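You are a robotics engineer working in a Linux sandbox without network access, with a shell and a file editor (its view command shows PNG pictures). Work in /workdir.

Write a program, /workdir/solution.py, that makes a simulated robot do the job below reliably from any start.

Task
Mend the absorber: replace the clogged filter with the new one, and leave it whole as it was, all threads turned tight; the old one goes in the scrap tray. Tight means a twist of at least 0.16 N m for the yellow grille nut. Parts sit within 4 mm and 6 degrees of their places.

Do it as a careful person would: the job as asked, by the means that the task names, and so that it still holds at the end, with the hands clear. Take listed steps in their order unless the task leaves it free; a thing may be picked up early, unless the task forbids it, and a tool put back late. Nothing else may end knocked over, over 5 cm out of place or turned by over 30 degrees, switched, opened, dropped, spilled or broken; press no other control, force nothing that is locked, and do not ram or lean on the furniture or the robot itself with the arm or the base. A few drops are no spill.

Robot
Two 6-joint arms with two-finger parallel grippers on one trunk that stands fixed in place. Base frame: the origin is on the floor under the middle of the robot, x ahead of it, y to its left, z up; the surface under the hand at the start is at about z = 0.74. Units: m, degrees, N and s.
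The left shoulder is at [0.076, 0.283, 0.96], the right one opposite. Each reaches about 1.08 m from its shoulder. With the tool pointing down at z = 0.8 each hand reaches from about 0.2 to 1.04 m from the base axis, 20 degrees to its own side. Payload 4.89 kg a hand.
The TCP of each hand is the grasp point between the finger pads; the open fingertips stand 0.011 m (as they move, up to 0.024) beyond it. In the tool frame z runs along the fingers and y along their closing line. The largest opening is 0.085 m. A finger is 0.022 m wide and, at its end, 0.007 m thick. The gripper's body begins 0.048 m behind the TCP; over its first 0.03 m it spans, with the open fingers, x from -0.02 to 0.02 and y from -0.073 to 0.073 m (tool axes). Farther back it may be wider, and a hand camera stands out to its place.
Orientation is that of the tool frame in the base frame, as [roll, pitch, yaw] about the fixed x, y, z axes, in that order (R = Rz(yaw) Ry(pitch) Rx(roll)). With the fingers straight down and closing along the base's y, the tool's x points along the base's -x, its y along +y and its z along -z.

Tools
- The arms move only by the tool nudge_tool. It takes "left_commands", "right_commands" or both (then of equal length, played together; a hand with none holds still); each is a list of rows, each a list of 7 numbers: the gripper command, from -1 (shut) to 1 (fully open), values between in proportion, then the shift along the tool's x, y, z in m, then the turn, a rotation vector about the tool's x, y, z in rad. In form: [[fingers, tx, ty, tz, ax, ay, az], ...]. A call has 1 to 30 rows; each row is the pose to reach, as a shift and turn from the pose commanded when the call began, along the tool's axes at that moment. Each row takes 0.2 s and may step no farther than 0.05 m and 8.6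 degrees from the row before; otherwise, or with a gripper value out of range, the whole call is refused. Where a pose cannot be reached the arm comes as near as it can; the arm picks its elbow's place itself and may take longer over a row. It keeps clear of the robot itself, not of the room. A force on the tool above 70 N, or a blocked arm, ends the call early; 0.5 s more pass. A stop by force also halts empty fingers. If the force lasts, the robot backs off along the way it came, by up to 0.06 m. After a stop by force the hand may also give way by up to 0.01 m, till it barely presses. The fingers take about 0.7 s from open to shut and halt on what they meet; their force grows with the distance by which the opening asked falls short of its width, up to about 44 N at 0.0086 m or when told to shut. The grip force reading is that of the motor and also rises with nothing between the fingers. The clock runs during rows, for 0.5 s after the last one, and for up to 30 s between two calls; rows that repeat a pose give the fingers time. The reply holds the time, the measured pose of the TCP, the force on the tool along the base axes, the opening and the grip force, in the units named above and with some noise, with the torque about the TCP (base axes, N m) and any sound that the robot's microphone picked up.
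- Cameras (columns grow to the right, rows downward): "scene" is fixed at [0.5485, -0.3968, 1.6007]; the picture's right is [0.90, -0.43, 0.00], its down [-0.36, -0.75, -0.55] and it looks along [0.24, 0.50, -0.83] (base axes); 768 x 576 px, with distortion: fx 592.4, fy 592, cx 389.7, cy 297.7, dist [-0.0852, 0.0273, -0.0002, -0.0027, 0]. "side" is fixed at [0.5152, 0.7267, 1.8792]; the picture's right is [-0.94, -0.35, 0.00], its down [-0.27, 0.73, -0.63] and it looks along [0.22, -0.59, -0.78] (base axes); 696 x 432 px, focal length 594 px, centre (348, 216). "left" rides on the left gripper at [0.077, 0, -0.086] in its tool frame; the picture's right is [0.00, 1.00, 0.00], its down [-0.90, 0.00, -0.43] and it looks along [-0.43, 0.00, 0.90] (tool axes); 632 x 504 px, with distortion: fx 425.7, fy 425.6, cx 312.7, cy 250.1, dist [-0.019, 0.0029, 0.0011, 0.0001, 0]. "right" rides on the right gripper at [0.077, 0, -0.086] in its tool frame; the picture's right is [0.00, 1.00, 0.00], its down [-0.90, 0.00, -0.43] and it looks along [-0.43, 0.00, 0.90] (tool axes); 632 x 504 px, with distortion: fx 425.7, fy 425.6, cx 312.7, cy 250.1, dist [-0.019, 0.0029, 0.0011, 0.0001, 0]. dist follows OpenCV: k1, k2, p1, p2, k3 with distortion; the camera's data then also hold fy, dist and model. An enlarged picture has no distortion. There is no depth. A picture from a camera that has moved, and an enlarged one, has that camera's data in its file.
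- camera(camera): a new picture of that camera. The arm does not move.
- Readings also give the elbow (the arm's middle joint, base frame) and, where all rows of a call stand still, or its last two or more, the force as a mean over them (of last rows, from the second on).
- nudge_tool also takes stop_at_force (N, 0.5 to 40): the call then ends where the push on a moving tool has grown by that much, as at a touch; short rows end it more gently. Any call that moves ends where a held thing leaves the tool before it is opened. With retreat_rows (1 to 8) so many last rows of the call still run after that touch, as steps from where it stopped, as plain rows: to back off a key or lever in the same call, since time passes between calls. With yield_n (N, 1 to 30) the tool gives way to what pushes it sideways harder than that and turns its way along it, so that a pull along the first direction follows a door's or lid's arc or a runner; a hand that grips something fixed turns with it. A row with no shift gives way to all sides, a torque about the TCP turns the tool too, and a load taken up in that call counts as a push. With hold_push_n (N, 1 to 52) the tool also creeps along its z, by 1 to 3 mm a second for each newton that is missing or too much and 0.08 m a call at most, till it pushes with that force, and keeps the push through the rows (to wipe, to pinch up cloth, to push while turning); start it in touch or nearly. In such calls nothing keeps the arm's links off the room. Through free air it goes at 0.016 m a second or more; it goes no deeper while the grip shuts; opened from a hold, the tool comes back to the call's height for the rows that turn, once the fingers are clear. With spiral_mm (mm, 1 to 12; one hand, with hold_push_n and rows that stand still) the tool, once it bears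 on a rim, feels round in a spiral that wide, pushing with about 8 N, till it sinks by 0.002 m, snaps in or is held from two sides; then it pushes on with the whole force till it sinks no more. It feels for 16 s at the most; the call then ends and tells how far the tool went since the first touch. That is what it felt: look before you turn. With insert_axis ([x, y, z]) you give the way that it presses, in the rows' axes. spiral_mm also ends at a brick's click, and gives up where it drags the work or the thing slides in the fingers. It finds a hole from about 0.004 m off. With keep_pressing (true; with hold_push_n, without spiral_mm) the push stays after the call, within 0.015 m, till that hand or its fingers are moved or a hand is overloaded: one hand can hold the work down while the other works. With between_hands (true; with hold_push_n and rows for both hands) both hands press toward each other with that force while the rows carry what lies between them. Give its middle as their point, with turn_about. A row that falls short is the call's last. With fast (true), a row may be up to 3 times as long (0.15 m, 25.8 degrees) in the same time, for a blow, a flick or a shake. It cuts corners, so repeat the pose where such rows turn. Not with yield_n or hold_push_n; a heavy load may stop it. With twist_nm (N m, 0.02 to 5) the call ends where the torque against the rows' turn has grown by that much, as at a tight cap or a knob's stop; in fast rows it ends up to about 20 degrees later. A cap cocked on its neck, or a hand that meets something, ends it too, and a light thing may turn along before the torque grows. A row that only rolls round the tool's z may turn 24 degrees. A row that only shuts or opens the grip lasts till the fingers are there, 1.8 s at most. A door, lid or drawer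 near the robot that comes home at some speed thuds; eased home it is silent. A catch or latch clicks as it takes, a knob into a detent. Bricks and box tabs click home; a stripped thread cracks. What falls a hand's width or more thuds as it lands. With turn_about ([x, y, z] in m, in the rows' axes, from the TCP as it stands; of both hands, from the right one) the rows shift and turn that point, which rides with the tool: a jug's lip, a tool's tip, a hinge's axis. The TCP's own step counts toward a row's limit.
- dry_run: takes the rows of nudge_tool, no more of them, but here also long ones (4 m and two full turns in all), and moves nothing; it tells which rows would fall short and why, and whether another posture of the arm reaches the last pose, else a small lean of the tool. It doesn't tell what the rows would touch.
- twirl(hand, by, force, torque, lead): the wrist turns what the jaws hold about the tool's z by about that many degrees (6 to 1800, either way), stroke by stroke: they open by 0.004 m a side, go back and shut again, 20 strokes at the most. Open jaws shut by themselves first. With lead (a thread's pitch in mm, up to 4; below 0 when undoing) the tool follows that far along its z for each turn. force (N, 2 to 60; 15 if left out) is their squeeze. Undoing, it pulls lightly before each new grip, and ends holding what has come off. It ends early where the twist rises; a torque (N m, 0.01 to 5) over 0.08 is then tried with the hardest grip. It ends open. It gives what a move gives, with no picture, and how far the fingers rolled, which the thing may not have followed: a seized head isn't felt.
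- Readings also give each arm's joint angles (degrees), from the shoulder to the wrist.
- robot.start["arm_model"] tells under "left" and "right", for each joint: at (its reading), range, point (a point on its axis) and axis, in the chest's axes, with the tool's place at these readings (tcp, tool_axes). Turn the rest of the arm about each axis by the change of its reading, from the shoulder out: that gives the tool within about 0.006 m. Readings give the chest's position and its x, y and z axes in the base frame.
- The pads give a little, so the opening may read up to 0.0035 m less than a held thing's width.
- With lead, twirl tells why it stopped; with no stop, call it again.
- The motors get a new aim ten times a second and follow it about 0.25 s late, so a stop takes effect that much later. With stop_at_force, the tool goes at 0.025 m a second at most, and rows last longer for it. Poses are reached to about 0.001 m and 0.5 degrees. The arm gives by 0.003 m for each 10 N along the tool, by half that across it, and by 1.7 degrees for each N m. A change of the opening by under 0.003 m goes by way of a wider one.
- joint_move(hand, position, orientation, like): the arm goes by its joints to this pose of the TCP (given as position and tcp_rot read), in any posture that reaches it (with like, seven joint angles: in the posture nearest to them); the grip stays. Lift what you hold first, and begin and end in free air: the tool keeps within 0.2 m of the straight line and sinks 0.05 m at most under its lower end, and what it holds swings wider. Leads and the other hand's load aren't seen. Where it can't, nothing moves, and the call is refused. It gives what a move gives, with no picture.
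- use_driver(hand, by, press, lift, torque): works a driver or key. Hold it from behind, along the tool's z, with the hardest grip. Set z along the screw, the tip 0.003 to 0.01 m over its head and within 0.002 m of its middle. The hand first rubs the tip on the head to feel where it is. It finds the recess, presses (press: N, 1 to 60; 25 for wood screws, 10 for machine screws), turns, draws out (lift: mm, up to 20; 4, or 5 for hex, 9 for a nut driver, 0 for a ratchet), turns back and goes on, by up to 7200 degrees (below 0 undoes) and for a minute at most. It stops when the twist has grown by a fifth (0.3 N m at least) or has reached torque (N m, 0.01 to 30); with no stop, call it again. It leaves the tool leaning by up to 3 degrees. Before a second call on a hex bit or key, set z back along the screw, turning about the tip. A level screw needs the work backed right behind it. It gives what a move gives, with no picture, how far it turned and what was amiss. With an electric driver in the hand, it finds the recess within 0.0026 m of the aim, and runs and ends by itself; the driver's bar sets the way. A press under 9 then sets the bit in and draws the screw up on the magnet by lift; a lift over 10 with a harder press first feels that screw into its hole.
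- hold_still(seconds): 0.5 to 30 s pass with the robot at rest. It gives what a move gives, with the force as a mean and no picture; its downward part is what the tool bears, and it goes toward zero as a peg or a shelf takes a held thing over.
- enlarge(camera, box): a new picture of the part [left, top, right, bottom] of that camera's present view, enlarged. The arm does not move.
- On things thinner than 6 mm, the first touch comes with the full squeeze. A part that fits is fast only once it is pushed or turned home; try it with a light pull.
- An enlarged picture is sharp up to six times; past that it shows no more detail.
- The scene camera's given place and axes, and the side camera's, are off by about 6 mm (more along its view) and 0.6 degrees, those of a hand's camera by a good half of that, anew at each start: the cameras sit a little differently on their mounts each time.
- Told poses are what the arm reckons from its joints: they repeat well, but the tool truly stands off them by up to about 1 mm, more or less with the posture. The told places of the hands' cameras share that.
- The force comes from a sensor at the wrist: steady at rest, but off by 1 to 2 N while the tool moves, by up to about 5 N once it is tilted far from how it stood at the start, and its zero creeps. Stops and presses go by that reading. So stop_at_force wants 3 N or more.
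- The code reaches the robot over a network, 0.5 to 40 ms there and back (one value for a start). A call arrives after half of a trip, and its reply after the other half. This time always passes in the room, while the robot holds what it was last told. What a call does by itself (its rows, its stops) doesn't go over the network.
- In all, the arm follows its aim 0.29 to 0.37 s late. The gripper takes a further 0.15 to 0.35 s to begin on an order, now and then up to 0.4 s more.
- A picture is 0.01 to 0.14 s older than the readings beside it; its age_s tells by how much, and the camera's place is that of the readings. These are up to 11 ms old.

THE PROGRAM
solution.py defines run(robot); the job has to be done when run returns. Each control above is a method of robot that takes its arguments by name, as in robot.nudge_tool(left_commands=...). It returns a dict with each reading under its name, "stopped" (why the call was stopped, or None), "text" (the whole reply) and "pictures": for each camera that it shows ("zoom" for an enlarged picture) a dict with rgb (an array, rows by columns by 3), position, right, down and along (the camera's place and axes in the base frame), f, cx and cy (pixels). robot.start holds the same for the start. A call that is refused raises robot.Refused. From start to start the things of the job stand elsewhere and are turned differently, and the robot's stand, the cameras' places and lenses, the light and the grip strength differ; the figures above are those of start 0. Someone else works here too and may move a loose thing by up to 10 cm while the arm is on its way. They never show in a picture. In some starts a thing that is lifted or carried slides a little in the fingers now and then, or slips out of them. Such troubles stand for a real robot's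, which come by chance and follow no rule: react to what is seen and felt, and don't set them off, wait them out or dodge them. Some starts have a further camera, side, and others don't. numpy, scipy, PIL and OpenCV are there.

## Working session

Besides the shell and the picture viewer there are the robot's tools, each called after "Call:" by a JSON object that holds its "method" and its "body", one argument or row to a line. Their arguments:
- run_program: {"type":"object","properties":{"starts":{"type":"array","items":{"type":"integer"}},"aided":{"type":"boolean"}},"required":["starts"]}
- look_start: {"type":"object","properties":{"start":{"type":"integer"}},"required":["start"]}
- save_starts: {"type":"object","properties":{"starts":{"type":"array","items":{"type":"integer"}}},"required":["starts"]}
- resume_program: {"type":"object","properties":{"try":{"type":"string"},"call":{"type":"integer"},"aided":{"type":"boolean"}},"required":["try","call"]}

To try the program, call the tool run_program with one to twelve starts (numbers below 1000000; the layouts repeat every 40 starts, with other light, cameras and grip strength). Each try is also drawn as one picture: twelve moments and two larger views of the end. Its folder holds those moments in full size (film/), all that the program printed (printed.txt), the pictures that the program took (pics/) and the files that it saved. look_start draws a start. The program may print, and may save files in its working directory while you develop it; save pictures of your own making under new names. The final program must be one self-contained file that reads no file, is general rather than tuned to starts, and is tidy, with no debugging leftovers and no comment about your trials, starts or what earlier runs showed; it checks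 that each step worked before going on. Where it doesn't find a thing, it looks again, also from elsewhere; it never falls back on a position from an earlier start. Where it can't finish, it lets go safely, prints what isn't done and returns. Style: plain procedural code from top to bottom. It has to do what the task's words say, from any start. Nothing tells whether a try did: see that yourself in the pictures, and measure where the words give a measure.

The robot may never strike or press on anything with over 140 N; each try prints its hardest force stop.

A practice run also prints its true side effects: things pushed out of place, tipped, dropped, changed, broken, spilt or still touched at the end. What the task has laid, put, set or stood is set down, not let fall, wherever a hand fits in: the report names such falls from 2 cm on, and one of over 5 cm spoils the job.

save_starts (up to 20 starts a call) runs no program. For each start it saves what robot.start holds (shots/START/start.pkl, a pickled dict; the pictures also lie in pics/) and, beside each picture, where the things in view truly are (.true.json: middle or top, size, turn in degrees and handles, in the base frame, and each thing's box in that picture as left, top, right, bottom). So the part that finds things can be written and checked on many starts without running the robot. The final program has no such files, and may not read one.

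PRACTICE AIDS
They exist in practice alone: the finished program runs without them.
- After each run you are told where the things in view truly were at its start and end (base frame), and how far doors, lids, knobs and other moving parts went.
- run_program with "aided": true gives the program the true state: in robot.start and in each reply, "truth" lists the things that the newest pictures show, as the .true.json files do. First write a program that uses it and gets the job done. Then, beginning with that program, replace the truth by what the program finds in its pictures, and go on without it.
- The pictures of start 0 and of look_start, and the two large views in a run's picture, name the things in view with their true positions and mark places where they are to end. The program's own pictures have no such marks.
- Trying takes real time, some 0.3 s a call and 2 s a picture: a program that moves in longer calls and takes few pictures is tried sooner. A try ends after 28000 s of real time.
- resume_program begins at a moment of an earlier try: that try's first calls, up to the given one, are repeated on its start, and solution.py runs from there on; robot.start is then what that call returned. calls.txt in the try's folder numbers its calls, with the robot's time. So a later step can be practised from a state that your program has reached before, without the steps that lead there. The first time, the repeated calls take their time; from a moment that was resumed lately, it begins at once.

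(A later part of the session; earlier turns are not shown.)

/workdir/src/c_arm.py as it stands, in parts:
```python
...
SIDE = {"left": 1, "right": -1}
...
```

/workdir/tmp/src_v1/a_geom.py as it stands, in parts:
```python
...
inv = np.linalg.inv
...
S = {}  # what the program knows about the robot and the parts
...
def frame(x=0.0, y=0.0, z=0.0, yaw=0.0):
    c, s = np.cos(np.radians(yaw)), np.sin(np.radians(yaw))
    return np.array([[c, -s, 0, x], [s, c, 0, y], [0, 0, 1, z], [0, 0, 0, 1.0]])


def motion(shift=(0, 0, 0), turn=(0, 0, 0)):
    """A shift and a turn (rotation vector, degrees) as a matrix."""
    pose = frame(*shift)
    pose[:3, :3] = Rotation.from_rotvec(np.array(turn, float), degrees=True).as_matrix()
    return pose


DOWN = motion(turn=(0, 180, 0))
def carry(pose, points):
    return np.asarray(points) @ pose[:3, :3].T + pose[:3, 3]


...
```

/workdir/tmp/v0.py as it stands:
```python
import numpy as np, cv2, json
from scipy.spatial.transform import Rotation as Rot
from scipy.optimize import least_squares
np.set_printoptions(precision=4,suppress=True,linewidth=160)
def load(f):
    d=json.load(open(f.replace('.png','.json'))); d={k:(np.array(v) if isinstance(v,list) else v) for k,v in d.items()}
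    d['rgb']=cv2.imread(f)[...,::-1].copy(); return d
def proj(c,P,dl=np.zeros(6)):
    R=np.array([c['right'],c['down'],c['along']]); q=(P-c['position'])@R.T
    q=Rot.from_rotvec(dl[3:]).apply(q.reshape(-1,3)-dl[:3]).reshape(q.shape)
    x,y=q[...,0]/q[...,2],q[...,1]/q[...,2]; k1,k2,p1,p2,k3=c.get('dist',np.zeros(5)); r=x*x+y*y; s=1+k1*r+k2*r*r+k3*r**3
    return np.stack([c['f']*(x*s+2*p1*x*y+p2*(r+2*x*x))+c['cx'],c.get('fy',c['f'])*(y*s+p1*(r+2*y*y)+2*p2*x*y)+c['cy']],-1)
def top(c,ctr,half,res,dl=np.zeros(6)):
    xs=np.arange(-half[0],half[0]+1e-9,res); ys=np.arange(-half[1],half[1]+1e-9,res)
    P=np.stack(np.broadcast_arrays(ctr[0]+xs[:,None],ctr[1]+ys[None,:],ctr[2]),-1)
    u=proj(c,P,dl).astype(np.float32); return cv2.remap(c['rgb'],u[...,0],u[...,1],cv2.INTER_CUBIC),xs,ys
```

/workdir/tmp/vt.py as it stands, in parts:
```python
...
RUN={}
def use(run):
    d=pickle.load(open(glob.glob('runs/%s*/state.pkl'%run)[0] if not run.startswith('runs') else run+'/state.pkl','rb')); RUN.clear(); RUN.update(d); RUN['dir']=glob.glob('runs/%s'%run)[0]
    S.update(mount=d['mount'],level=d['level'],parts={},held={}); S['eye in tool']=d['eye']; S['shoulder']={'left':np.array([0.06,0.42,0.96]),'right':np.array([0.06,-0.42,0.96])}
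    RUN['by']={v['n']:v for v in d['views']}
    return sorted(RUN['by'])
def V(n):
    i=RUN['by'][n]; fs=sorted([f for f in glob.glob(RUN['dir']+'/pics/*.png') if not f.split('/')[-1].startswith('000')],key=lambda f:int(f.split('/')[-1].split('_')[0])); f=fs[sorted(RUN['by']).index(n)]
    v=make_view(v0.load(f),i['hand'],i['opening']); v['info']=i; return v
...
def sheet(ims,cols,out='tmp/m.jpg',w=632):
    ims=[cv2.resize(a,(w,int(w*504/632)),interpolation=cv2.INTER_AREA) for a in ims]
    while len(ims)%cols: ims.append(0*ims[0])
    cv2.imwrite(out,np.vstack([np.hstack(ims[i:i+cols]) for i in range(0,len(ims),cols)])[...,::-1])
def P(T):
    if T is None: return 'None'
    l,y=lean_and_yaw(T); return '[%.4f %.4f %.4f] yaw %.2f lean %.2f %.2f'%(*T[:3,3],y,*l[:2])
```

```bash
cd /workdir && awk '/^snapshot 191/,/^snapshot 239/' runs/019_start4/log.txt | cut -c1-210
```

```text
snapshot 191 new filter housing
> locate new filter
   192 t422 l n19 [0.5004 0.4501 1.0505] yaw 0.2 lean 0.1 0.0 F[-0.6, -1.0, 0.5] Tz0.01 w0.0851 q6 -21  
   193 t426 r n15 [0.8958 -0.1249 0.9182] yaw 0.0 lean -0.2 0.1 F[-0.2, -0.2, 0.0] Tz0.0 w0.0851 q6 11  
   194 picture right
  recognise new filter r 0.12 [0.9237 -0.1149 0.7714] yaw 4.7 lean 0.0 0.0 [0.95 1.  ] T[0.923, -0.116, 0.761] yaw 95.0 tilt 0 0.8s
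< locate [0.9237 -0.1149 0.7714] yaw 4.7 lean 0.0 0.0
  plan new filter housing ('right', '[-0.0060 0.0000 0.0157] yaw 0.0 lean 0.0 -15.0', 0.012, '[0.8215 0.1707 0.8094] yaw 0.2 lean 0.0 0.0')
> locate housing right 0.17252201695780203
   195 t430 r n11 [0.7545 0.1182 0.9493] yaw -0.1 lean 0.3 -0.2 F[-0.1, -0.6, -0.4] Tz0.01 w0.0851 q6 29  
   196 picture right
  recognise housing r 0.12 [0.8212 0.1725 0.8284] yaw 0.2 lean 0.0 0.0 [0.99 0.84] T[0.821, 0.171, 0.795] yaw -90.0 tilt 0 0.9s
< locate [0.8212 0.1725 0.8284] yaw 0.2 lean 0.0 0.0
> pick new filter right
   197 t434 r n12 [0.9192 -0.1155 0.8478] yaw 4.9 lean 1.3 -14.9 F[1.1, 0.6, 0.8] Tz-0.01 w0.0300 q6 6  
   198 picture right
   199 t435 r n3 [0.9162 -0.1151 0.8113] yaw 4.9 lean 1.3 -14.8 F[1.4, 0.3, 0.9] Tz0.0 w0.0300 q6 6  
   200 t438 r n9 [0.9161 -0.1153 0.7875] yaw 4.4 lean 1.1 -14.9 F[0.7, 0.3, 0.8] Tz-0.01 w0.0300 q6 7 {'stop_at_force': 5} 
   201 t439 r n3 [0.9161 -0.1153 0.7875] yaw 4.4 lean 1.2 -15.0 F[0.85, 0.15, 0.75] Tz0.01 w0.0119 q6 7  
   202 t441 r n6 [0.9164 -0.1151 0.8119] yaw 4.4 lean 1.1 -14.9 F[1.2, -0.3, 0.0] Tz-0.01 w0.0119 q6 7 {'stop_at_force': 12} 
> put right [0.8212 0.1725 0.8094] yaw 0.2 lean 0.0 0.0 housing
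   203 t446 r n18 [0.8095 0.1685 0.8914] yaw 0.4 lean 0.1 -15.0 F[1.8, 0.1, -0.5] Tz0.0 w0.0119 q6 31  
   204 picture right
  true in hand new filter [ 0.0001  0.0003 -0.0275] yaw 90.0 tilt 0 nominal [0.0017 0.0000 -0.0167] yaw 0.0 lean 0.0 15.0
> in_hand right
< in_hand [0.0011 0.0011 -0.0166] yaw 0.2 lean -0.1 14.8
  agreement [0.93 0.55]
   205 t447 r n5 [0.8163 0.1714 0.8723] yaw -0.1 lean -0.0 -15.0 F[1.0, 0.6, -0.2] Tz-0.02 w0.0119 q6 31 {'stop_at_force': 6} 
   206 t449 r n3 [0.8164 0.1715 0.8721] yaw -0.1 lean -0.0 -15.0 F[1.08, 0.4, -0.35] Tz-0.01 w0.0119 q6 31  
   207 t451 r n22 [0.8161 0.1719 0.8612] yaw -0.1 lean -0.0 -15.2 F[0.2, 0.9, -0.2] Tz-0.02 w0.0119 q6 31 {'stop_at_force': 4} STOP stopped in row 9 (right hand): touch; the commanded pose now lies on the row's
   208 t452 r n3 [0.8161 0.1719 0.8610] yaw -0.1 lean -0.0 -15.4 F[-0.54, -0.03, 1.62] Tz-0.03 w0.0119 q6 31  
   209 t453 r n21 [0.8161 0.1722 0.8613] yaw -0.2 lean 0.0 -14.8 F[-0.2, 1.2, 1.1] Tz-0.05 w0.0119 q6 31 {'stop_at_force': 4} STOP stopped in row 4 (right hand): touch; the commanded pose now lies on the row's 
   210 t455 r n3 [0.8162 0.1718 0.8613] yaw -0.2 lean 0.1 -15.1 F[-1.78, 1.09, 2.09] Tz-0.02 w0.0119 q6 31  
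   211 t456 r n21 [0.8160 0.1718 0.8610] yaw -0.2 lean 0.1 -15.3 F[-0.6, 0.4, 0.8] Tz-0.03 w0.0119 q6 31 {'stop_at_force': 4} STOP stopped in row 3 (right hand): touch; the commanded pose now lies on the row's 
   212 t457 r n3 [0.8170 0.1719 0.8624] yaw -0.1 lean -0.0 -15.0 F[-3.93, -0.98, 2.91] Tz0.03 w0.0119 q6 31  
   213 t458 r n22 [0.8178 0.1719 0.8613] yaw -0.1 lean -0.0 -15.3 F[0.7, 0.2, 0.6] Tz0.01 w0.0119 q6 31 {'stop_at_force': 4} STOP stopped in row 4 (right hand): touch; the commanded pose now lies on the row's l
   214 t460 r n3 [0.8176 0.1717 0.8617] yaw -0.2 lean -0.1 -14.9 F[0.57, 0.04, 2.75] Tz-0.06 w0.0119 q6 31  
   215 t461 r n21 [0.8178 0.1720 0.8614] yaw -0.2 lean -0.1 -15.1 F[0.3, 0.0, 0.6] Tz-0.01 w0.0119 q6 31 {'stop_at_force': 4} STOP stopped in row 3 (right hand): touch; the commanded pose now lies on the row's 
   216 t462 r n3 [0.8177 0.1712 0.8617] yaw -0.1 lean -0.0 -14.9 F[-0.32, 0.36, 2.56] Tz-0.05 w0.0119 q6 31  
   217 t464 r n8 [0.8113 0.1674 0.8908] yaw -0.2 lean 0.2 -14.6 F[1.1, 0.8, -0.7] Tz-0.05 w0.0119 q6 31  
   218 picture right
  true in hand new filter [-0.0005 -0.0005 -0.0277] yaw 90.0 tilt 0 nominal [0.0011 0.0011 -0.0166] yaw 0.2 lean -0.1 14.8
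> in_hand right
< in_hand [0.0012 0.0013 -0.0166] yaw 0.2 lean -0.5 14.1
  agreement [0.9  0.56]
   219 t466 r n5 [0.8174 0.1712 0.8722] yaw -0.2 lean 0.5 -14.3 F[0.9, 0.3, -0.4] Tz-0.01 w0.0119 q6 31 {'stop_at_force': 6} 
   220 t467 r n3 [0.8174 0.1712 0.8721] yaw -0.2 lean 0.5 -14.3 F[1.08, 0.3, -0.52] Tz-0.02 w0.0119 q6 31  
   221 t470 r n22 [0.8180 0.1718 0.8618] yaw -0.1 lean 0.3 -14.5 F[0.7, -0.3, 1.8] Tz0.02 w0.0119 q6 31 {'stop_at_force': 4} STOP stopped in row 9 (right hand): touch; the commanded pose now lies on the row's l
   222 t471 r n3 [0.8176 0.1716 0.8621] yaw -0.0 lean 0.4 -14.3 F[0.68, 0.01, 2.85] Tz0.03 w0.0119 q6 31  
   223 t472 r n21 [0.8179 0.1723 0.8619] yaw -0.1 lean 0.4 -14.2 F[2.4, 1.0, 0.7] Tz0.01 w0.0119 q6 31 {'stop_at_force': 4} STOP stopped in row 3 (right hand): touch; the commanded pose now lies on the row's li
   224 t473 r n3 [0.8180 0.1713 0.8615] yaw -0.1 lean 0.3 -14.4 F[0.16, 0.72, 2.09] Tz0.02 w0.0119 q6 31  
   225 t474 r n21 [0.8181 0.1716 0.8615] yaw -0.1 lean 0.3 -14.4 F[0.2, 0.7, 1.5] Tz0.0 w0.0119 q6 31 {'stop_at_force': 4} STOP stopped in row 3 (right hand): touch; the commanded pose now lies on the row's lin
   226 t476 r n3 [0.8180 0.1716 0.8614] yaw -0.1 lean 0.3 -14.4 F[-0.7, -0.74, 2.6] Tz0.02 w0.0119 q6 31  
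   227 t477 r n21 [0.8179 0.1717 0.8612] yaw -0.1 lean 0.3 -14.6 F[0.9, 0.5, 1.5] Tz-0.01 w0.0119 q6 31 {'stop_at_force': 4} STOP stopped in row 3 (right hand): touch; the commanded pose now lies on the row's l
   228 t478 r n3 [0.8181 0.1720 0.8617] yaw -0.1 lean 0.3 -14.2 F[0.03, -0.89, 3.42] Tz-0.02 w0.0119 q6 31  
   229 t481 r n8 [0.8112 0.1655 0.8906] yaw -0.1 lean 0.4 -13.9 F[0.6, 0.7, -0.6] Tz-0.03 w0.0119 q6 31  
   230 picture right
  true in hand new filter [-0.0002 -0.0001 -0.0276] yaw 90.0 tilt 0 nominal [0.0012 0.0013 -0.0166] yaw 0.2 lean -0.5 14.1
> in_hand right
< in_hand [0.0011 0.0011 -0.0165] yaw 0.2 lean -0.4 13.3
  agreement [0.94 0.55]
   231 t482 r n4 [0.8146 0.1708 0.8722] yaw -0.1 lean 0.8 -13.6 F[0.9, 0.3, -0.4] Tz0.01 w0.0119 q6 31 {'stop_at_force': 6} 
   232 t483 r n3 [0.8146 0.1707 0.8721] yaw -0.1 lean 0.8 -13.6 F[1.01, 0.53, -0.25] Tz-0.01 w0.0119 q6 31  
   233 t488 r n22 [0.8145 0.1715 0.8281] yaw -0.0 lean 0.5 -13.1 F[1.6, 0.9, -0.2] Tz-0.01 w0.0119 q6 31 {'stop_at_force': 4} 
   234 t490 r n4 [0.8155 0.1715 0.8257] yaw 0.0 lean 0.1 -13.5 F[0.1, -0.6, 0.6] Tz-0.01 w0.0119 q6 31 {'stop_at_force': 4} STOP stopped in row 4 (right hand): touch; the commanded pose now lies on the row's li
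   235 t492 r n3 [0.8155 0.1715 0.8257] yaw 0.0 lean 0.1 -13.5 F[0.68, 0.12, 0.68] Tz-0.01 w0.0304 q6 31  
   236 t493 r n5 [0.8147 0.1713 0.8554] yaw 0.0 lean 0.1 -13.5 F[1.3, 0.4, 0.1] Tz-0.02 w0.0304 q6 31  
< put True
> in_place new filter housing
> locate new filter
   237 t498 r n22 [0.5025 -0.4506 1.0509] yaw 0.2 lean 0.3 0.3 F[-0.2, -0.3, 0.3] Tz0.0 w0.0304 q6 -22  
   238 t502 l n13 [0.8217 0.1722 0.9296] yaw 0.1 lean 0.1 0.1 F[-0.2, -0.5, 0.6] Tz0.04 w0.0851 q6 9  
   239 picture left
  recognise new filter r 0.12 [0.8235 0.1728 0.8094] yaw 0.2 lean 0.0 0.0 [0.97 1.  ] T[0.822, 0.172, 0.799] yaw 90.0 tilt 0 0.6s
< locate [0.8235 0.1728 0.8094] yaw 0.2 lean 0.0 0.0
< in_place True
> bring dust filter housing
snapshot 239 dust filter housing
```

```bash
cd /workdir && awk '/^snapshot 258/,/^snapshot 301/' runs/019_start4/log.txt | cut -c1-210; cat runs/019_start4/printed.txt | tail -5
```

```text
snapshot 258 grille housing
> locate grille
   259 t541 l n9 [0.8570 0.4505 0.9174] yaw -0.1 lean -0.4 0.0 F[-0.2, -0.5, -0.6] Tz0.04 w0.0851 q6 -12  
   260 picture left
  recognise grille r 0.12 [0.8594 0.4509 0.7574] yaw 0.4 lean 0.0 0.0 [0.99 1.  ] T[0.858, 0.45, 0.762] yaw -90.0 tilt 0 0.7s
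< locate [0.8594 0.4509 0.7574] yaw 0.4 lean 0.0 0.0
  plan grille housing ('left', '[0.0000 0.0000 0.0261] yaw 90.0 lean 0.0 0.0', 0.0128, '[0.8220 0.1718 0.8324] yaw 0.3 lean 0.0 0.0')
> locate housing left 90.27073157057177
   261 t546 l n15 [0.8221 0.1717 0.9472] yaw 90.6 lean 0.6 -0.2 F[0.0, 0.4, 0.3] Tz0.03 w0.0851 q6 99  
   262 picture left
  recognise housing r 0.12 [0.8224 0.1713 0.8284] yaw 0.2 lean 0.0 0.0 [1. 1.] T[0.821, 0.171, 0.795] yaw -90.0 tilt 0 0.9s
< locate [0.8224 0.1713 0.8284] yaw 0.2 lean 0.0 0.0
> pick grille left
   263 t550 l n12 [0.8603 0.4502 0.8421] yaw 90.4 lean -0.2 0.1 F[-0.4, 0.1, 0.6] Tz0.04 w0.0307 q6 79  
   264 picture left
   265 t551 l n3 [0.8595 0.4503 0.8081] yaw 90.4 lean -0.2 0.1 F[0.1, -0.7, 0.5] Tz0.05 w0.0307 q6 79  
   266 t553 l n9 [0.8588 0.4508 0.7832] yaw 90.4 lean -0.2 0.1 F[-0.6, 0.3, 0.2] Tz0.04 w0.0307 q6 78 {'stop_at_force': 5} 
   267 t555 l n3 [0.8586 0.4508 0.7833] yaw 90.2 lean 0.0 -0.2 F[0.06, -0.28, 0.72] Tz0.12 w0.0129 q6 78  
   268 t557 l n6 [0.8596 0.4513 0.8084] yaw 90.1 lean 0.0 -0.2 F[-0.7, -0.2, -1.2] Tz0.05 w0.0129 q6 78 {'stop_at_force': 12} 
> put left [0.8224 0.1713 0.8324] yaw 0.2 lean 0.0 0.0 housing
   269 t561 l n18 [0.8226 0.1710 0.8978] yaw 90.1 lean 0.0 -0.1 F[0.3, 0.1, -0.9] Tz0.04 w0.0129 q6 99  
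   270 picture left
  true in hand grille [-0.0009  0.0025 -0.0216] yaw -90.0 tilt 0 nominal [0.0000 -0.0000 -0.0261] yaw -90.0 lean 0.0 0.0
> in_hand left
< in_hand [-0.0001 0.0018 -0.0254] yaw -89.7 lean 0.0 0.0
  agreement [0.95 0.58]
   271 t563 l n5 [0.8238 0.1718 0.8767] yaw 90.1 lean 0.0 -0.1 F[0.3, -0.9, -0.3] Tz0.07 w0.0129 q6 98 {'stop_at_force': 6} 
   272 t564 l n3 [0.8238 0.1718 0.8768] yaw 90.1 lean 0.0 -0.1 F[0.42, -1.29, -0.36] Tz0.07 w0.0129 q6 98  
   273 t566 l n12 [0.8239 0.1716 0.8687] yaw 90.1 lean 0.0 -0.1 F[0.2, 0.2, 1.2] Tz0.06 w0.0129 q6 98 {'stop_at_force': 4} STOP stopped in row 7 (left hand): touch; the commanded pose now lies on the row's line
   274 t568 l n3 [0.8239 0.1716 0.8687] yaw 90.1 lean 0.0 -0.1 F[0.27, -0.19, 2.82] Tz0.11 w0.0129 q6 99  
   275 t569 l n8 [0.8240 0.1716 0.8687] yaw 90.1 lean 0.0 -0.1 F[0.5, -0.4, 1.7] Tz0.04 w0.0129 q6 98 {'stop_at_force': 4} STOP stopped in row 3 (left hand): touch; the commanded pose now lies on the row's line
   276 t570 l n3 [0.8240 0.1716 0.8687] yaw 90.1 lean 0.0 -0.1 F[0.37, -0.25, 2.47] Tz0.06 w0.0129 q6 98  
   277 t571 l n8 [0.8240 0.1716 0.8687] yaw 90.1 lean 0.0 -0.1 F[-0.1, -0.5, 1.2] Tz0.07 w0.0129 q6 98 {'stop_at_force': 4} STOP stopped in row 3 (left hand): touch; the commanded pose now lies on the row's lin
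   278 t572 l n3 [0.8240 0.1716 0.8687] yaw 90.2 lean -0.0 0.2 F[0.08, 0.14, 2.69] Tz0.06 w0.0129 q6 99  
   279 t573 l n8 [0.8239 0.1716 0.8687] yaw 90.1 lean -0.0 0.2 F[-0.9, -0.6, 1.5] Tz0.05 w0.0129 q6 99 {'stop_at_force': 4} STOP stopped in row 3 (left hand): touch; the commanded pose now lies on the row's lin
   280 t575 l n3 [0.8239 0.1716 0.8687] yaw 90.1 lean -0.0 0.1 F[-0.13, -0.64, 1.97] Tz0.1 w0.0129 q6 98  
   281 t577 l n7 [0.8244 0.1711 0.8956] yaw 89.6 lean 0.0 0.2 F[0.3, -0.1, -1.1] Tz0.05 w0.0129 q6 98  
   282 picture left
  true in hand grille [-0.0007  0.0024 -0.0214] yaw -90.0 tilt 0 nominal [-0.0001 0.0018 -0.0254] yaw -89.7 lean 0.0 0.0
> in_hand left
< in_hand [-0.0001 0.0018 -0.0254] yaw -89.8 lean 0.2 0.1
  agreement [0.96 0.58]
   283 t578 l n4 [0.8255 0.1716 0.8774] yaw 90.1 lean 0.3 -0.1 F[-0.2, -0.3, -0.1] Tz0.08 w0.0129 q6 99 {'stop_at_force': 6} 
   284 t580 l n3 [0.8255 0.1716 0.8771] yaw 90.1 lean 0.3 -0.1 F[-0.14, -0.1, -0.16] Tz0.07 w0.0129 q6 99  
   285 t582 l n13 [0.8258 0.1715 0.8688] yaw 90.1 lean 0.1 -0.1 F[0.1, -0.1, 0.5] Tz0.05 w0.0129 q6 98 {'stop_at_force': 4} STOP stopped in row 8 (left hand): touch; the commanded pose now lies on the row's lin
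   286 t583 l n3 [0.8258 0.1716 0.8688] yaw 90.1 lean 0.1 -0.1 F[0.09, -0.55, 2.18] Tz0.02 w0.0129 q6 98  
   287 t584 l n9 [0.8257 0.1716 0.8688] yaw 90.1 lean 0.1 -0.1 F[0.2, -0.5, 1.6] Tz0.06 w0.0129 q6 98 {'stop_at_force': 4} STOP stopped in row 3 (left hand): touch; the commanded pose now lies on the row's line
   288 t586 l n3 [0.8257 0.1716 0.8688] yaw 90.1 lean 0.1 -0.1 F[0.39, -0.42, 2.65] Tz0.0 w0.0129 q6 98  
   289 t587 l n9 [0.8257 0.1716 0.8688] yaw 90.1 lean 0.1 -0.1 F[0.7, -0.6, 1.9] Tz0.04 w0.0129 q6 98 {'stop_at_force': 4} STOP stopped in row 3 (left hand): touch; the commanded pose now lies on the row's line
   290 t588 l n3 [0.8260 0.1711 0.8688] yaw 90.1 lean 0.1 -0.1 F[0.14, -0.44, 2.85] Tz0.06 w0.0129 q6 98  
   291 t589 l n9 [0.8259 0.1712 0.8688] yaw 90.1 lean 0.1 -0.1 F[1.6, 0.3, 0.9] Tz0.01 w0.0129 q6 98 {'stop_at_force': 4} STOP stopped in row 3 (left hand): touch; the commanded pose now lies on the row's line,
   292 t590 l n3 [0.8259 0.1712 0.8688] yaw 90.1 lean 0.1 -0.1 F[0.47, 0.02, 2.54] Tz0.05 w0.0129 q6 98  
   293 t592 l n7 [0.8257 0.1713 0.8961] yaw 89.8 lean 0.3 -0.4 F[-0.3, -0.4, -1.1] Tz0.02 w0.0129 q6 98  
   294 picture left
  true in hand grille [-0.0005  0.0026 -0.021 ] yaw -90.0 tilt 0 nominal [-0.0001 0.0018 -0.0254] yaw -89.8 lean 0.2 0.1
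> in_hand left
< in_hand [-0.0001 0.0017 -0.0254] yaw -89.8 lean 0.3 0.1
  agreement [0.96 0.58]
   295 t594 l n4 [0.8224 0.1709 0.8767] yaw 89.8 lean 0.3 -0.4 F[0.3, -0.5, -0.4] Tz0.05 w0.0129 q6 98 {'stop_at_force': 6} 
   296 t595 l n3 [0.8223 0.1709 0.8769] yaw 89.8 lean 0.3 -0.4 F[0.29, -0.34, -0.52] Tz0.05 w0.0129 q6 98  
   297 t598 l n13 [0.8218 0.1716 0.8586] yaw 89.8 lean -0.1 -0.2 F[-0.2, -0.4, 1.8] Tz0.07 w0.0129 q6 98 {'stop_at_force': 4} STOP stopped in row 13 (left hand): touch; the commanded pose now lies on the row's 
   298 t600 l n3 [0.8218 0.1717 0.8586] yaw 89.8 lean -0.1 -0.2 F[0.31, -0.05, 0.27] Tz0.05 w0.0314 q6 98  
   299 t602 l n5 [0.8221 0.1718 0.8885] yaw 89.8 lean -0.1 -0.2 F[-0.1, -0.2, -0.7] Tz0.03 w0.0314 q6 98  
< put True
> in_place grille housing
> locate grille
   300 t606 l n15 [0.8222 0.1713 0.9524] yaw -0.0 lean -0.3 -0.1 F[-0.4, -0.3, 0.0] Tz0.01 w0.0851 q6 8  
   301 picture left
  recognise grille r 0.12 [0.8232 0.1718 0.8324] yaw 0.0 lean 0.0 0.0 [0.97 1.  ] T[0.822, 0.171, 0.837] yaw -90.0 tilt 0 0.8s
< locate [0.8232 0.1718 0.8324] yaw 0.0 lean 0.0 0.0
< in_place True
> bring right nut housing
snapshot 301 right nut housing
The filter is changed, the absorber is whole and both nuts are tight.
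```

```bash
cd /workdir && ls runs/019_start4 runs/019_start4/film; cat > tmp/q1.py <<'E'
exec(open('tmp/vt.py').read())
print(use('019_start4'))
for n in (262,270,282,294,301):
    v=V(n); print(n,P(v['info']['pose']),[(t['name'],t.get('centre'),t.get('yaw')) for t in v['info']['truth'] if t['name'] in('blue grille','absorber housing')])
print(RUN['by'][301]['truth'])
ims=[]
for n in (262,270,282,294):
    v=V(n); ims.append(v['rgb'])
sheet(ims,2,w=800)
print({h:(m[:3,3]*1e3,Rotation.from_matrix(m[:3,:3]).as_rotvec(degrees=True)) for h,m in S['mount'].items()})
E
python tmp/q1.py
```

```text
runs/019_start4:
calls.txt
film
film.png
log.txt
pics
printed.txt
solution.py
state.pkl

runs/019_start4/film:
00_0s.png
01_44s.png
02_74s.png
03_127s.png
04_163s.png
05_226s.png
06_284s.png
07_398s.png
08_498s.png
09_684s.png
10_802s.png
11_927s.png
[3, 5, 7, 9, 11, 14, 22, 24, 26, 29, 32, 35, 38, 41, 44, 91, 96, 143, 148, 150, 156, 161, 163, 169, 174, 176, 178, 184, 189, 191, 194, 196, 198, 204, 218, 230, 239, 241, 243, 245, 251, 258, 260, 262, 264, 270, 282, 294, 301, 303, 305, 312, 394, 396, 398, 405, 475]
262 [0.8221 0.1717 0.9472] yaw 90.60 lean 0.60 -0.19 [('blue grille', [0.858, 0.45, 0.762], -90.0), ('absorber housing', [0.821, 0.171, 0.795], -90.0)]
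270 [0.8226 0.1710 0.8978] yaw 90.10 lean 0.00 -0.10 [('blue grille', [0.823, 0.17, 0.876], -90.0), ('absorber housing', [0.821, 0.171, 0.795], -90.0)]
282 [0.8244 0.1711 0.8956] yaw 89.60 lean 0.00 0.20 [('blue grille', [0.825, 0.17, 0.874], -90.0), ('absorber housing', [0.821, 0.171, 0.795], -90.0)]
294 [0.8257 0.1713 0.8961] yaw 89.80 lean 0.30 -0.40 [('blue grille', [0.826, 0.171, 0.875], -90.0), ('absorber housing', [0.821, 0.171, 0.795], -90.0)]
301 [0.8222 0.1713 0.9524] yaw -0.00 lean -0.30 -0.10 [('blue grille', [0.822, 0.171, 0.837], -90.0), ('absorber housing', [0.821, 0.171, 0.795], -90.0)]
[{'name': 'new filter', 'centre': [0.822, 0.172, 0.799], 'size': [0.11, 0.11, 0.018], 'yaw': 90.0, 'tilt': 0, 'foot_top_z': [0.79, 0.808]}, {'name': 'white dust filter', 'centre': [0.821, 0.17, 0.817], 'size': [0.11, 0.11, 0.018], 'yaw': -90.0, 'tilt': 0, 'foot_top_z': [0.808, 0.826]}, {'name': 'blue grille', 'centre': [0.822, 0.171, 0.837], 'size': [0.17, 0.126, 0.02], 'yaw': -90.0, 'tilt': 0, 'foot_top_z': [0.827, 0.847]}, {'name': 'yellow grille nut', 'centre': [0.688, 0.209, 0.76], 'size': [0.028, 0.028, 0.016], 'yaw': 64.0, 'tilt': 0, 'foot_top_z': [0.752, 0.768]}, {'name': 'yellow grille nut', 'centre': [0.688, 0.125, 0.76], 'size': [0.028, 0.028, 0.016], 'yaw': 75.0, 'tilt': 0, 'foot_top_z': [0.752, 0.768]}, {'name': 'scrap tray', 'top': [0.738, -0.1, 0.756], 'size': [0.152, 0.142], 'yaw': -90.0}, {'name': 'absorber housing', 'centre': [0.821, 0.171, 0.795], 'size': [0.176, 0.136, 0.085], 'yaw': -90.0, 'tilt': 0, 'foot_top_z': [0.752, 0.837]}, {'name': 'absorber work board', 'centre': [0.81, 0.17, 0.75], 'size': [0.86, 0.34, 0.021], 'yaw': -90.0, 'tilt': 0, 'foot_top_z': [0.74, 0.761]}, {'name': 'absorber leaflet', 'centre': [1.106, 0.184, 0.873], 'size': [0.42, 0.193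, 0.265], 'yaw': -89.0, 'tilt': 0, 'foot_top_z': [0.74, 1.005]}, {'name': 'scrap tray', 'centre': [0.738, -0.1, 0.763], 'size': [0.16, 0.15, 0.022], 'yaw': -90.0, 'tilt': 0, 'foot_top_z': [0.752, 0.774]}]
{'left': (array([-1.5015,  0.3453, -2.5245]), array([0.0429, 0.0815, 0.0555])), 'right': (array([-2.7019,  3.4972,  1.3823]), array([-0.101 , -0.0793,  0.0689]))}
```

View /workdir/tmp/m.jpg

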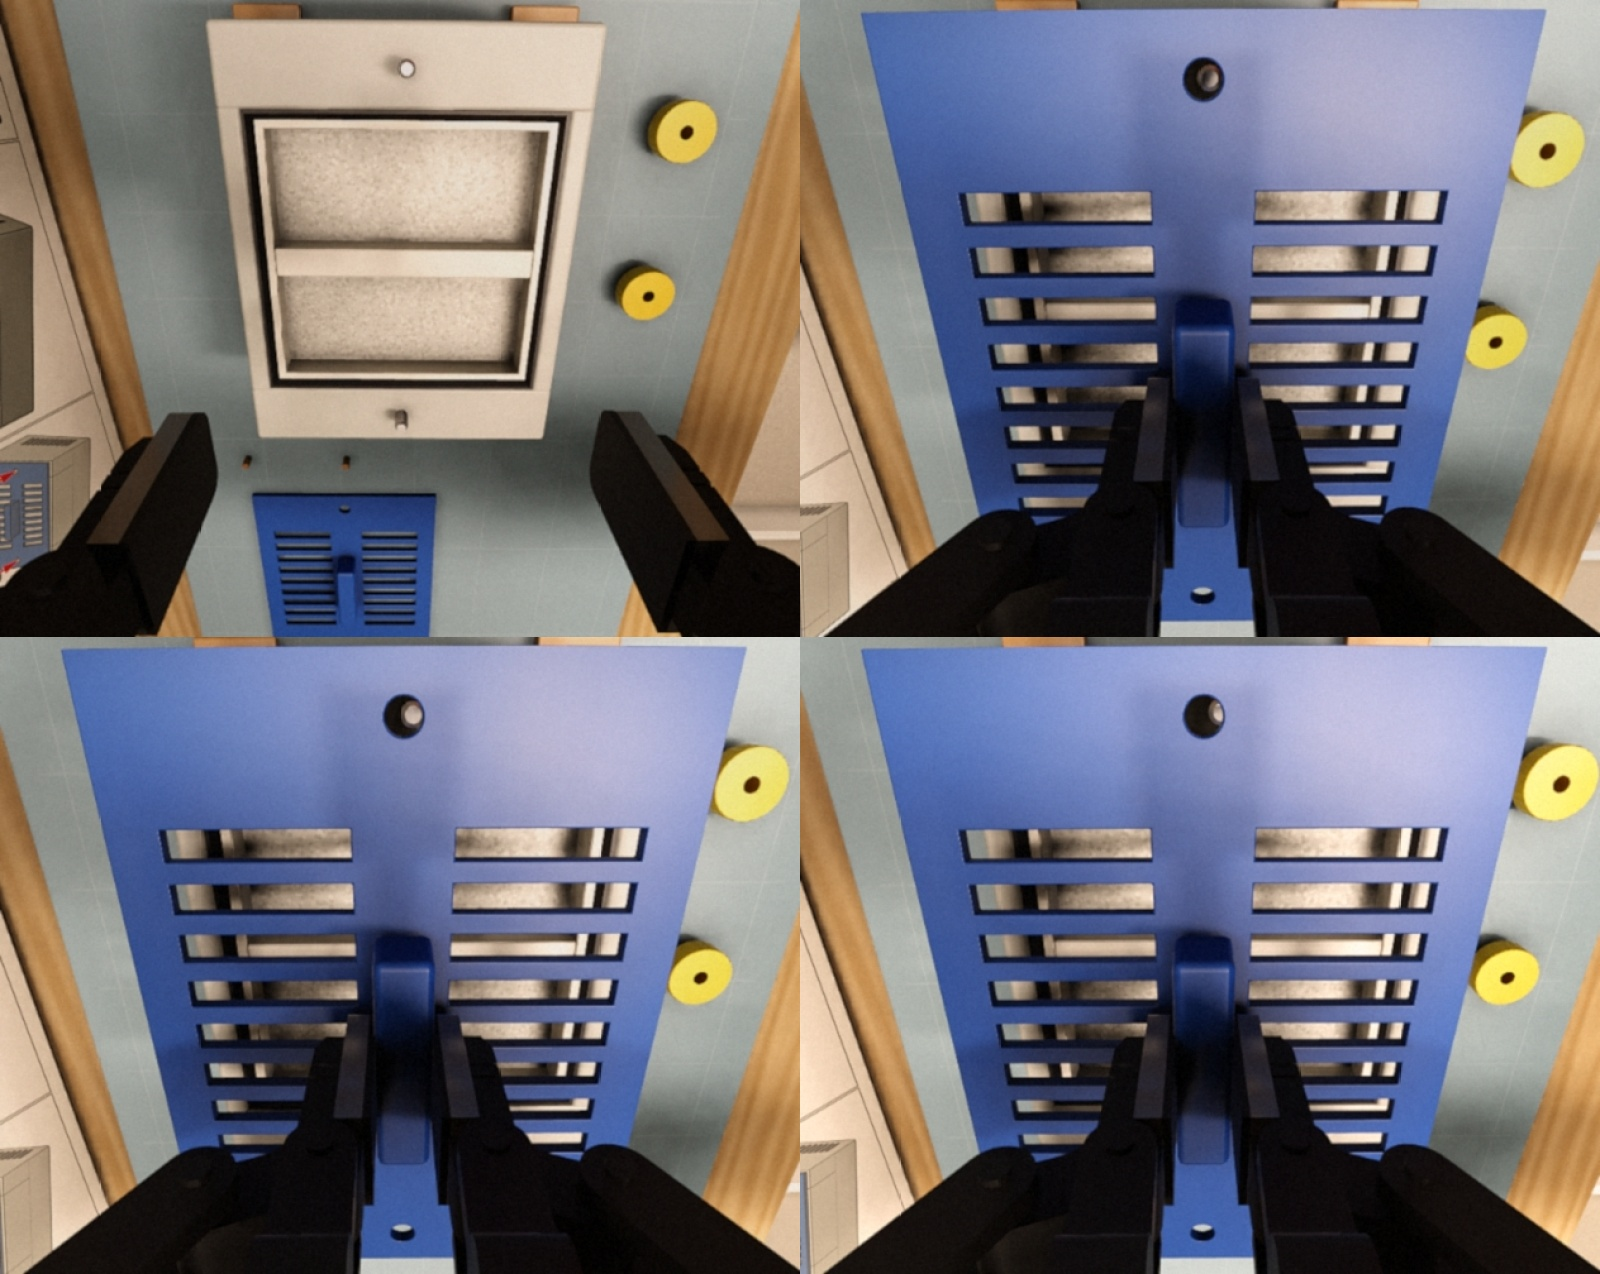

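```bash
cd /workdir && cat tmp/v0.py | head -30; cat runs/019_start4/pics/000_left.json; ls runs/019_start4/pics | head -12; cat > tmp/q1.py <<'E'
exec(open('tmp/vt.py').read())
for run in ('019_start4','019_start1','019_start0'):
    ns=use(run)
    for h in SIDE: print(run,h,'start',S['eye in tool'][h][:3,3]*1e3,Rotation.from_matrix(S['eye in tool'][h][:3,:3]).as_euler('xyz',degrees=True))
    for n in ns[::6]:
        v=V(n); e=inv(v['info']['pose']@DOWN)@v['eye']
        print('  ',n,v['camera'],e[:3,3]*1e3,Rotation.from_matrix(e[:3,:3]).as_euler('xyz',degrees=True), carry(inv(v['info']['pose']),v['tool'][:3,3])*1e3)
E
python tmp/q1.py
```

```text
import numpy as np, cv2, json
from scipy.spatial.transform import Rotation as Rot
from scipy.optimize import least_squares
np.set_printoptions(precision=4,suppress=True,linewidth=160)
def load(f):
    d=json.load(open(f.replace('.png','.json'))); d={k:(np.array(v) if isinstance(v,list) else v) for k,v in d.items()}
    d['rgb']=cv2.imread(f)[...,::-1].copy(); return d
def proj(c,P,dl=np.zeros(6)):
    R=np.array([c['right'],c['down'],c['along']]); q=(P-c['position'])@R.T
    q=Rot.from_rotvec(dl[3:]).apply(q.reshape(-1,3)-dl[:3]).reshape(q.shape)
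    x,y=q[...,0]/q[...,2],q[...,1]/q[...,2]; k1,k2,p1,p2,k3=c.get('dist',np.zeros(5)); r=x*x+y*y; s=1+k1*r+k2*r*r+k3*r**3
    return np.stack([c['f']*(x*s+2*p1*x*y+p2*(r+2*x*x))+c['cx'],c.get('fy',c['f'])*(y*s+p1*(r+2*y*y)+2*p2*x*y)+c['cy']],-1)
def top(c,ctr,half,res,dl=np.zeros(6)):
    xs=np.arange(-half[0],half[0]+1e-9,res); ys=np.arange(-half[1],half[1]+1e-9,res)
    P=np.stack(np.broadcast_arrays(ctr[0]+xs[:,None],ctr[1]+ys[None,:],ctr[2]),-1)
    u=proj(c,P,dl).astype(np.float32); return cv2.remap(c['rgb'],u[...,0],u[...,1],cv2.INTER_CUBIC),xs,ys
{"position": [0.4271, 0.2485, 1.1522], "right": [0.0007, 1.0, -0.0005], "down": [0.9017, -0.0004, 0.4324], "along": [0.4324, -0.0008, -0.9017], "f": 425.7, "cx": 312.7, "cy": 250.1, "fy": 425.6, "dist": [-0.019, 0.0029, 0.0011, 0.0001, 0], "model": "radial", "age_s": 0.035}000_left.json
000_left.png
000_right.json
000_right.png
000_scene.json
000_scene.png
000_side.json
000_side.png
003_left.json
003_left.png
006_left.json
006_left.png
019_start4 left start [ 75.6025   1.2204 -84.6023] [-25.6196   0.07    89.9403]
019_start4 right start [ 77.0013   0.6656 -86.    ] [-25.5375   0.0566  89.9264]
   3 left [ 75.4025   1.2211 -84.4023] [-25.5556   0.0779  89.9499] [ 0.1051 -0.0003 -0.2847]
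   22 right [ 76.4422   1.0276 -85.9637] [-25.5911  -0.0138  89.9904] [0.6388 0.1702 0.0368]
   38 left [ 75.508    0.9833 -84.7625] [-25.5601   0.0656  89.9438] [ 0.0066 -0.2482  0.0819]
   148 left [ 75.6153   1.1249 -84.437 ] [-25.521    0.0323  89.9385] [-0.1584 -0.1488 -0.2944]
   174 left [ 75.5497   1.3378 -84.7056] [-25.5453   0.0465  89.9545] [-0.0573  0.064   0.0058]
   194 right [ 76.4505   1.0992 -86.1711] [-25.5658   0.093   90.003 ] [0.5923 0.3851 0.2087]
   239 left [ 75.646    1.0792 -84.4663] [-25.5864   0.0938  89.9175] [-0.0922 -0.076  -0.1803]
   260 left [ 75.6036   1.3781 -84.5117] [-25.5814   0.0949  89.9906] [-0.0586  0.1282 -0.1416]
   301 left [ 75.4526   1.3574 -84.5401] [-25.5017   0.1004  89.9396] [-0.0243  0.1829 -0.2182]
   398 left [ 75.4495   1.1116 -84.63  ] [-25.5274   0.05    89.9218] [ 0.0171 -0.1139 -0.0934]
019_start1 left start [ 74.9994  -0.4309 -84.3   ] [-25.5119   0.0373  89.9706]
019_start1 right start [ 76.0015   0.7674 -85.8   ] [-25.5194   0.0635  90.0452]
   3 left [ 78.3973  -1.6368 -84.8   ] [-25.5067   0.086   89.9618] [-3.4057 -1.1228  0.4936]
   22 right [ 72.4809 -47.2018 -86.9561] [-25.701   -0.2333  95.3708] [  3.35   -55.4868   1.4022]
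   35 right [ -58.2739 -311.4147  -68.    ] [-25.3498   0.5261  54.4317] [ 119.8961 -267.3644  -18.0275]
019_start0 left start [ 77.9479   0.4    -84.6641] [-25.6119   0.0227  90.034 ]
019_start0 right start [ 77.5   0.  -86. ] [-25.5811   0.0362  90.0275]
   3 left [ 78.1492   0.612  -84.8628] [-25.5989  -0.0099  89.9549] [-0.2199  0.2713  0.1813]
   22 right [ 77.1602   0.0003 -86.0666] [-25.5793  -0.0021  89.9749] [0.3371 0.014  0.0642]
   38 left [ 77.8518   0.3819 -85.1352] [-25.5634   0.0122  89.9909] [0.0247 0.025  0.4052]
   147 left [ 77.9005   0.5556 -85.4983] [-25.5381  -0.0128  89.9606] [-0.0611  0.2029  0.7342]
   173 left [ 77.8483   0.6397 -85.1625] [-25.5895   0.0174  90.0434] [0.0666 0.2191 0.4681]
   193 right [ 77.401   -0.2654 -85.9303] [-25.553    0.016   90.0123] [ 0.0568 -0.2752 -0.1076]
   216 left [ 77.695    0.3921 -84.9301] [-25.6102  -0.0346  89.9555] [0.2509 0.0142 0.2641]
   249 left [ 77.458   -0.9937 -85.0353] [-25.4506   0.1298  90.0242] [ 0.2515 -1.2215  0.1517]
   275 left [ 75.7179   0.2906 -84.8695] [-25.4847  -0.0462  90.0291] [ 2.0418 -0.2047  0.0331]
```

```bash
cd /workdir && sed -i "s#glob.glob('runs/%s\*/state.pkl'%run)\[0\]#glob.glob('runs/%s/state.pkl'%run)[0]#" tmp/vt.py; cat > tmp/q1.py <<'E'
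exec(open('tmp/vt.py').read())
for run in ('019_start4','019_start1'):
    ns=use(run)
    for n in ns:
        v=V(n); e=inv(v['info']['pose']@DOWN)@v['eye']
        d=carry(inv(v['info']['pose']),v['tool'][:3,3])*1e3
        if abs(d).max()>0.7: print('  ',n,v['camera'],P(v['info']['pose']),P(v['tool']@DOWN), d, v['age_s'])
E
python tmp/q1.py; sed -n 268,273p runs/019_start4/calls.txt | cut -c1-300
```

```text
   11 left [0.8234 0.1719 0.9291] yaw -98.60 lean -0.20 0.03 [0.8235 0.1747 0.9286] yaw -98.63 lean 0.03 0.02 [-2.775  -0.2981 -0.5322] 0.02
   14 left [0.8235 0.1710 0.9289] yaw 81.80 lean 0.08 -0.11 [0.8261 0.1710 0.9286] yaw 81.75 lean -0.01 -0.19 [ 0.4085 -2.6131 -0.2773] 0.021
   24 right [0.7578 0.1205 0.9321] yaw 29.80 lean -0.16 -0.32 [0.7587 0.1211 0.9321] yaw 29.80 lean -0.18 -0.34 [ 1.0491  0.1037 -0.0253] 0.052
   29 right [0.7568 0.1214 0.9326] yaw 119.80 lean -0.11 -0.41 [0.7577 0.1232 0.9327] yaw 119.79 lean -0.06 -0.56 [ 1.1037 -1.6177  0.0636] 0.042
   150 left [0.8222 0.1712 0.9187] yaw 90.30 lean 0.10 0.20 [0.8250 0.1713 0.9184] yaw 90.25 lean -0.00 0.04 [ 0.0918 -2.8234 -0.2933] 0.019
   156 left [0.8574 0.4509 0.8163] yaw 90.20 lean 0.00 -0.20 [0.8600 0.4506 0.8162] yaw 90.20 lean -0.04 -0.33 [-0.2661 -2.6459 -0.0609] 0.021
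   262 left [0.8221 0.1717 0.9472] yaw 90.60 lean 0.60 -0.19 [0.8251 0.1714 0.9470] yaw 90.57 lean 0.48 -0.33 [-0.3215 -2.9553 -0.1739] 0.035
   264 left [0.8603 0.4502 0.8421] yaw 90.40 lean -0.20 0.10 [0.8631 0.4501 0.8418] yaw 90.39 lean -0.24 -0.05 [-0.1576 -2.7755 -0.3074] 0.024
   270 left [0.8226 0.1710 0.8978] yaw 90.10 lean 0.00 -0.10 [0.8254 0.1710 0.8976] yaw 90.10 lean -0.09 -0.28 [-0.0322 -2.7893 -0.2187] 0.047
   282 left [0.8244 0.1711 0.8956] yaw 89.60 lean 0.00 0.20 [0.8274 0.1707 0.8954] yaw 89.60 lean -0.05 0.10 [-0.3589 -3.0099 -0.1589] 0.025
   294 left [0.8257 0.1713 0.8961] yaw 89.80 lean 0.30 -0.40 [0.8284 0.1714 0.8960] yaw 89.73 lean 0.20 -0.55 [ 0.0935 -2.6961 -0.1432] 0.036
   312 left [0.8228 0.0982 0.8929] yaw 136.30 lean -0.14 0.14 [0.8263 0.0993 0.8926] yaw 136.29 lean -0.15 -0.10 [-1.7934 -3.2428 -0.3184] 0.019
   405 left [0.8219 0.2444 0.8932] yaw 146.90 lean -0.05 -0.08 [0.8252 0.2462 0.8926] yaw 146.91 lean -0.02 -0.32 [-1.8009 -3.2785 -0.5726] 0.03
   11 left [0.8132 0.0694 0.9309] yaw -105.90 lean 0.05 0.19 [0.8133 0.0668 0.9308] yaw -105.90 lean 0.09 0.19 [ 2.5013  0.8492 -0.0531] 0.125
   14 left [0.8146 0.0702 0.9309] yaw 74.50 lean -0.08 -0.29 [0.8127 0.0703 0.9310] yaw 74.54 lean -0.03 -0.38 [-0.4337  1.8682  0.1022] 0.123
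   26 right [0.8025 0.0577 0.9316] yaw -65.80 lean -0.09 -0.04 [0.8034 0.0567 0.9315] yaw -65.86 lean 0.03 -0.03 [ 1.2969  0.385  -0.1274] 0.106
   29 right [0.8025 0.0580 0.9316] yaw 114.10 lean 0.13 -0.05 [0.8020 0.0571 0.9316] yaw 114.10 lean 0.18 -0.10 [-0.6323  0.877  -0.0372] 0.104
   150 left [0.8183 0.0665 0.9181] yaw -89.80 lean 0.10 -0.20 [0.8184 0.0641 0.9180] yaw -89.82 lean 0.20 -0.11 [ 2.3968  0.1025 -0.0678] 0.114
   156 left [0.8550 0.3489 0.8156] yaw -89.80 lean 0.20 0.10 [0.8555 0.3466 0.8152] yaw -89.78 lean 0.26 0.14 [ 2.3076  0.4779 -0.3525] 0.104
   254 left [0.8179 0.0669 0.9467] yaw -90.20 lean 0.10 0.10 [0.8183 0.0645 0.9466] yaw -90.16 lean 0.19 0.13 [ 2.4214  0.4058 -0.0551] 0.119
   256 left [0.8547 0.3471 0.8436] yaw -89.70 lean -0.00 0.20 [0.8546 0.3445 0.8436] yaw -89.70 lean 0.12 0.26 [ 2.6187 -0.097   0.0336] 0.12
   262 left [0.8176 0.0686 0.8979] yaw -90.10 lean -0.40 0.10 [0.8179 0.0662 0.8975] yaw -90.14 lean -0.34 0.13 [ 2.3963  0.3274 -0.4575] 0.13
   288 left [0.8184 -0.0050 0.8926] yaw 129.70 lean -0.01 -0.14 [0.8157 -0.0062 0.8928] yaw 129.67 lean 0.03 -0.23 [0.7797 2.8468 0.2373] 0.118
   354 left [0.8181 0.1409 0.8926] yaw 139.40 lean 0.01 -0.14 [0.8158 0.1394 0.8927] yaw 139.44 lean 0.09 -0.22 [0.7744 2.6448 0.0565] 0.111
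268 557.1 s nudge_tool
269 561.4 s nudge_tool
270 561.4 s camera
271 563.1 s nudge_tool
272 564.4 s nudge_tool
273 566.2 s nudge_tool
```

```bash
cd /workdir && cat > tmp/q1.py <<'E'
exec(open('tmp/vt.py').read())
NOM=frame(0.077,0,-0.086)@motion(turn=(0,0,90))@motion(turn=(-25.56,0,0))
print(NOM)
for run in ('019_start4','019_start1','019_start0','019_start3','019_start29','019_start17'):
  ns=use(run)
  for h in SIDE:
    A=[];b=[];A2=[];b2=[]
    for n in ns:
        v=V(n)
        if v['camera']!=h: continue
        T=v['info']['pose']@DOWN; e=T@NOM
        d=(v['eye'][:3,3]-e[:3,3])*1e3; r=Rotation.from_matrix(v['eye'][:3,:3]@e[:3,:3].T).as_rotvec(degrees=True)
        A.append(np.hstack([np.eye(3)[:,:2],T[:3,:3]])); b.append(d); b2.append(r)
    A=np.vstack(A); out=[]
    for bb in (b,b2):
        bb=np.concatenate(bb); x=np.linalg.lstsq(A,bb,rcond=None)[0]; out.append('base %s tool %s rms %.3f'%(np.round(x[:2],2),np.round(x[2:],2),np.std(A@x-bb)))
    print(run,h,len(b),' | '.join(out))
E
python tmp/q1.py
```

```text
[[ 0.     -0.9021 -0.4315  0.077 ]
 [ 1.      0.      0.      0.    ]
 [ 0.     -0.4315  0.9021 -0.086 ]
 [ 0.      0.      0.      1.    ]]
019_start4 left 45 base [1.3  1.25] tool [-0.17 -0.03  1.48] rms 0.150 | base [ 0.06 -0.08] tool [-0.    0.08 -0.04] rms 0.028
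019_start4 right 12 base [0.01 1.04] tool [-0.26 -0.04  0.  ] rms 0.178 | base [ 0.05 -0.09] tool [-0.02  0.08 -0.04] rms 0.029
019_start1 left 42 base [-0.97 -1.42] tool [-0.17 -0.02  1.43] rms 0.169 | base [ 0.05 -0.01] tool [-0.    0.08  0.05] rms 0.029
019_start1 right 12 base [-0.01 -1.01] tool [-0.31 -0.1   0.03] rms 0.160 | base [ 0.08 -0.02] tool [0.01 0.09 0.05] rms 0.026
019_start0 left 44 base [-0.99  0.57] tool [-0.17  0.03  0.94] rms 0.158 | base [ 0.02 -0.09] tool [ 0.    0.08 -0.  ] rms 0.031
019_start0 right 10 base [-0.59 -0.17] tool [-0.11  0.02 -0.07] rms 0.132 | base [ 0.01 -0.06] tool [-0.01  0.05  0.01] rms 0.021
019_start3 left 34 base [-1.39  0.9 ] tool [-0.12 -0.02  1.33] rms 0.162 | base [-0.04  0.1 ] tool [-0.02  0.08 -0.05] rms 0.029
019_start3 right 20 base [-1.01 -0.25] tool [-0.29  0.12 -0.05] rms 0.164 | base [-0.01  0.11] tool [ 0.02  0.07 -0.05] rms 0.031
019_start29 left 39 base [-0.84  0.93] tool [-0.14 -0.01  1.04] rms 0.152 | base [-0.06  0.05] tool [0.   0.06 0.09] rms 0.031
019_start29 right 14 base [-0.78 -0.11] tool [-0.19  0.12 -0.05] rms 0.178 | base [-0.05  0.02] tool [0.02 0.06 0.11] rms 0.025
019_start17 left 6 base [1.8  0.04] tool [-0.29 -0.1   1.57] rms 0.204 | base [ 0.05 -0.04] tool [ 0.01  0.07 -0.03] rms 0.021
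019_start17 right 12 base [0.82 0.74] tool [-0.2   0.03 -0.01] rms 0.138 | base [ 0.05 -0.01] tool [-0.    0.08  0.01] rms 0.026
```

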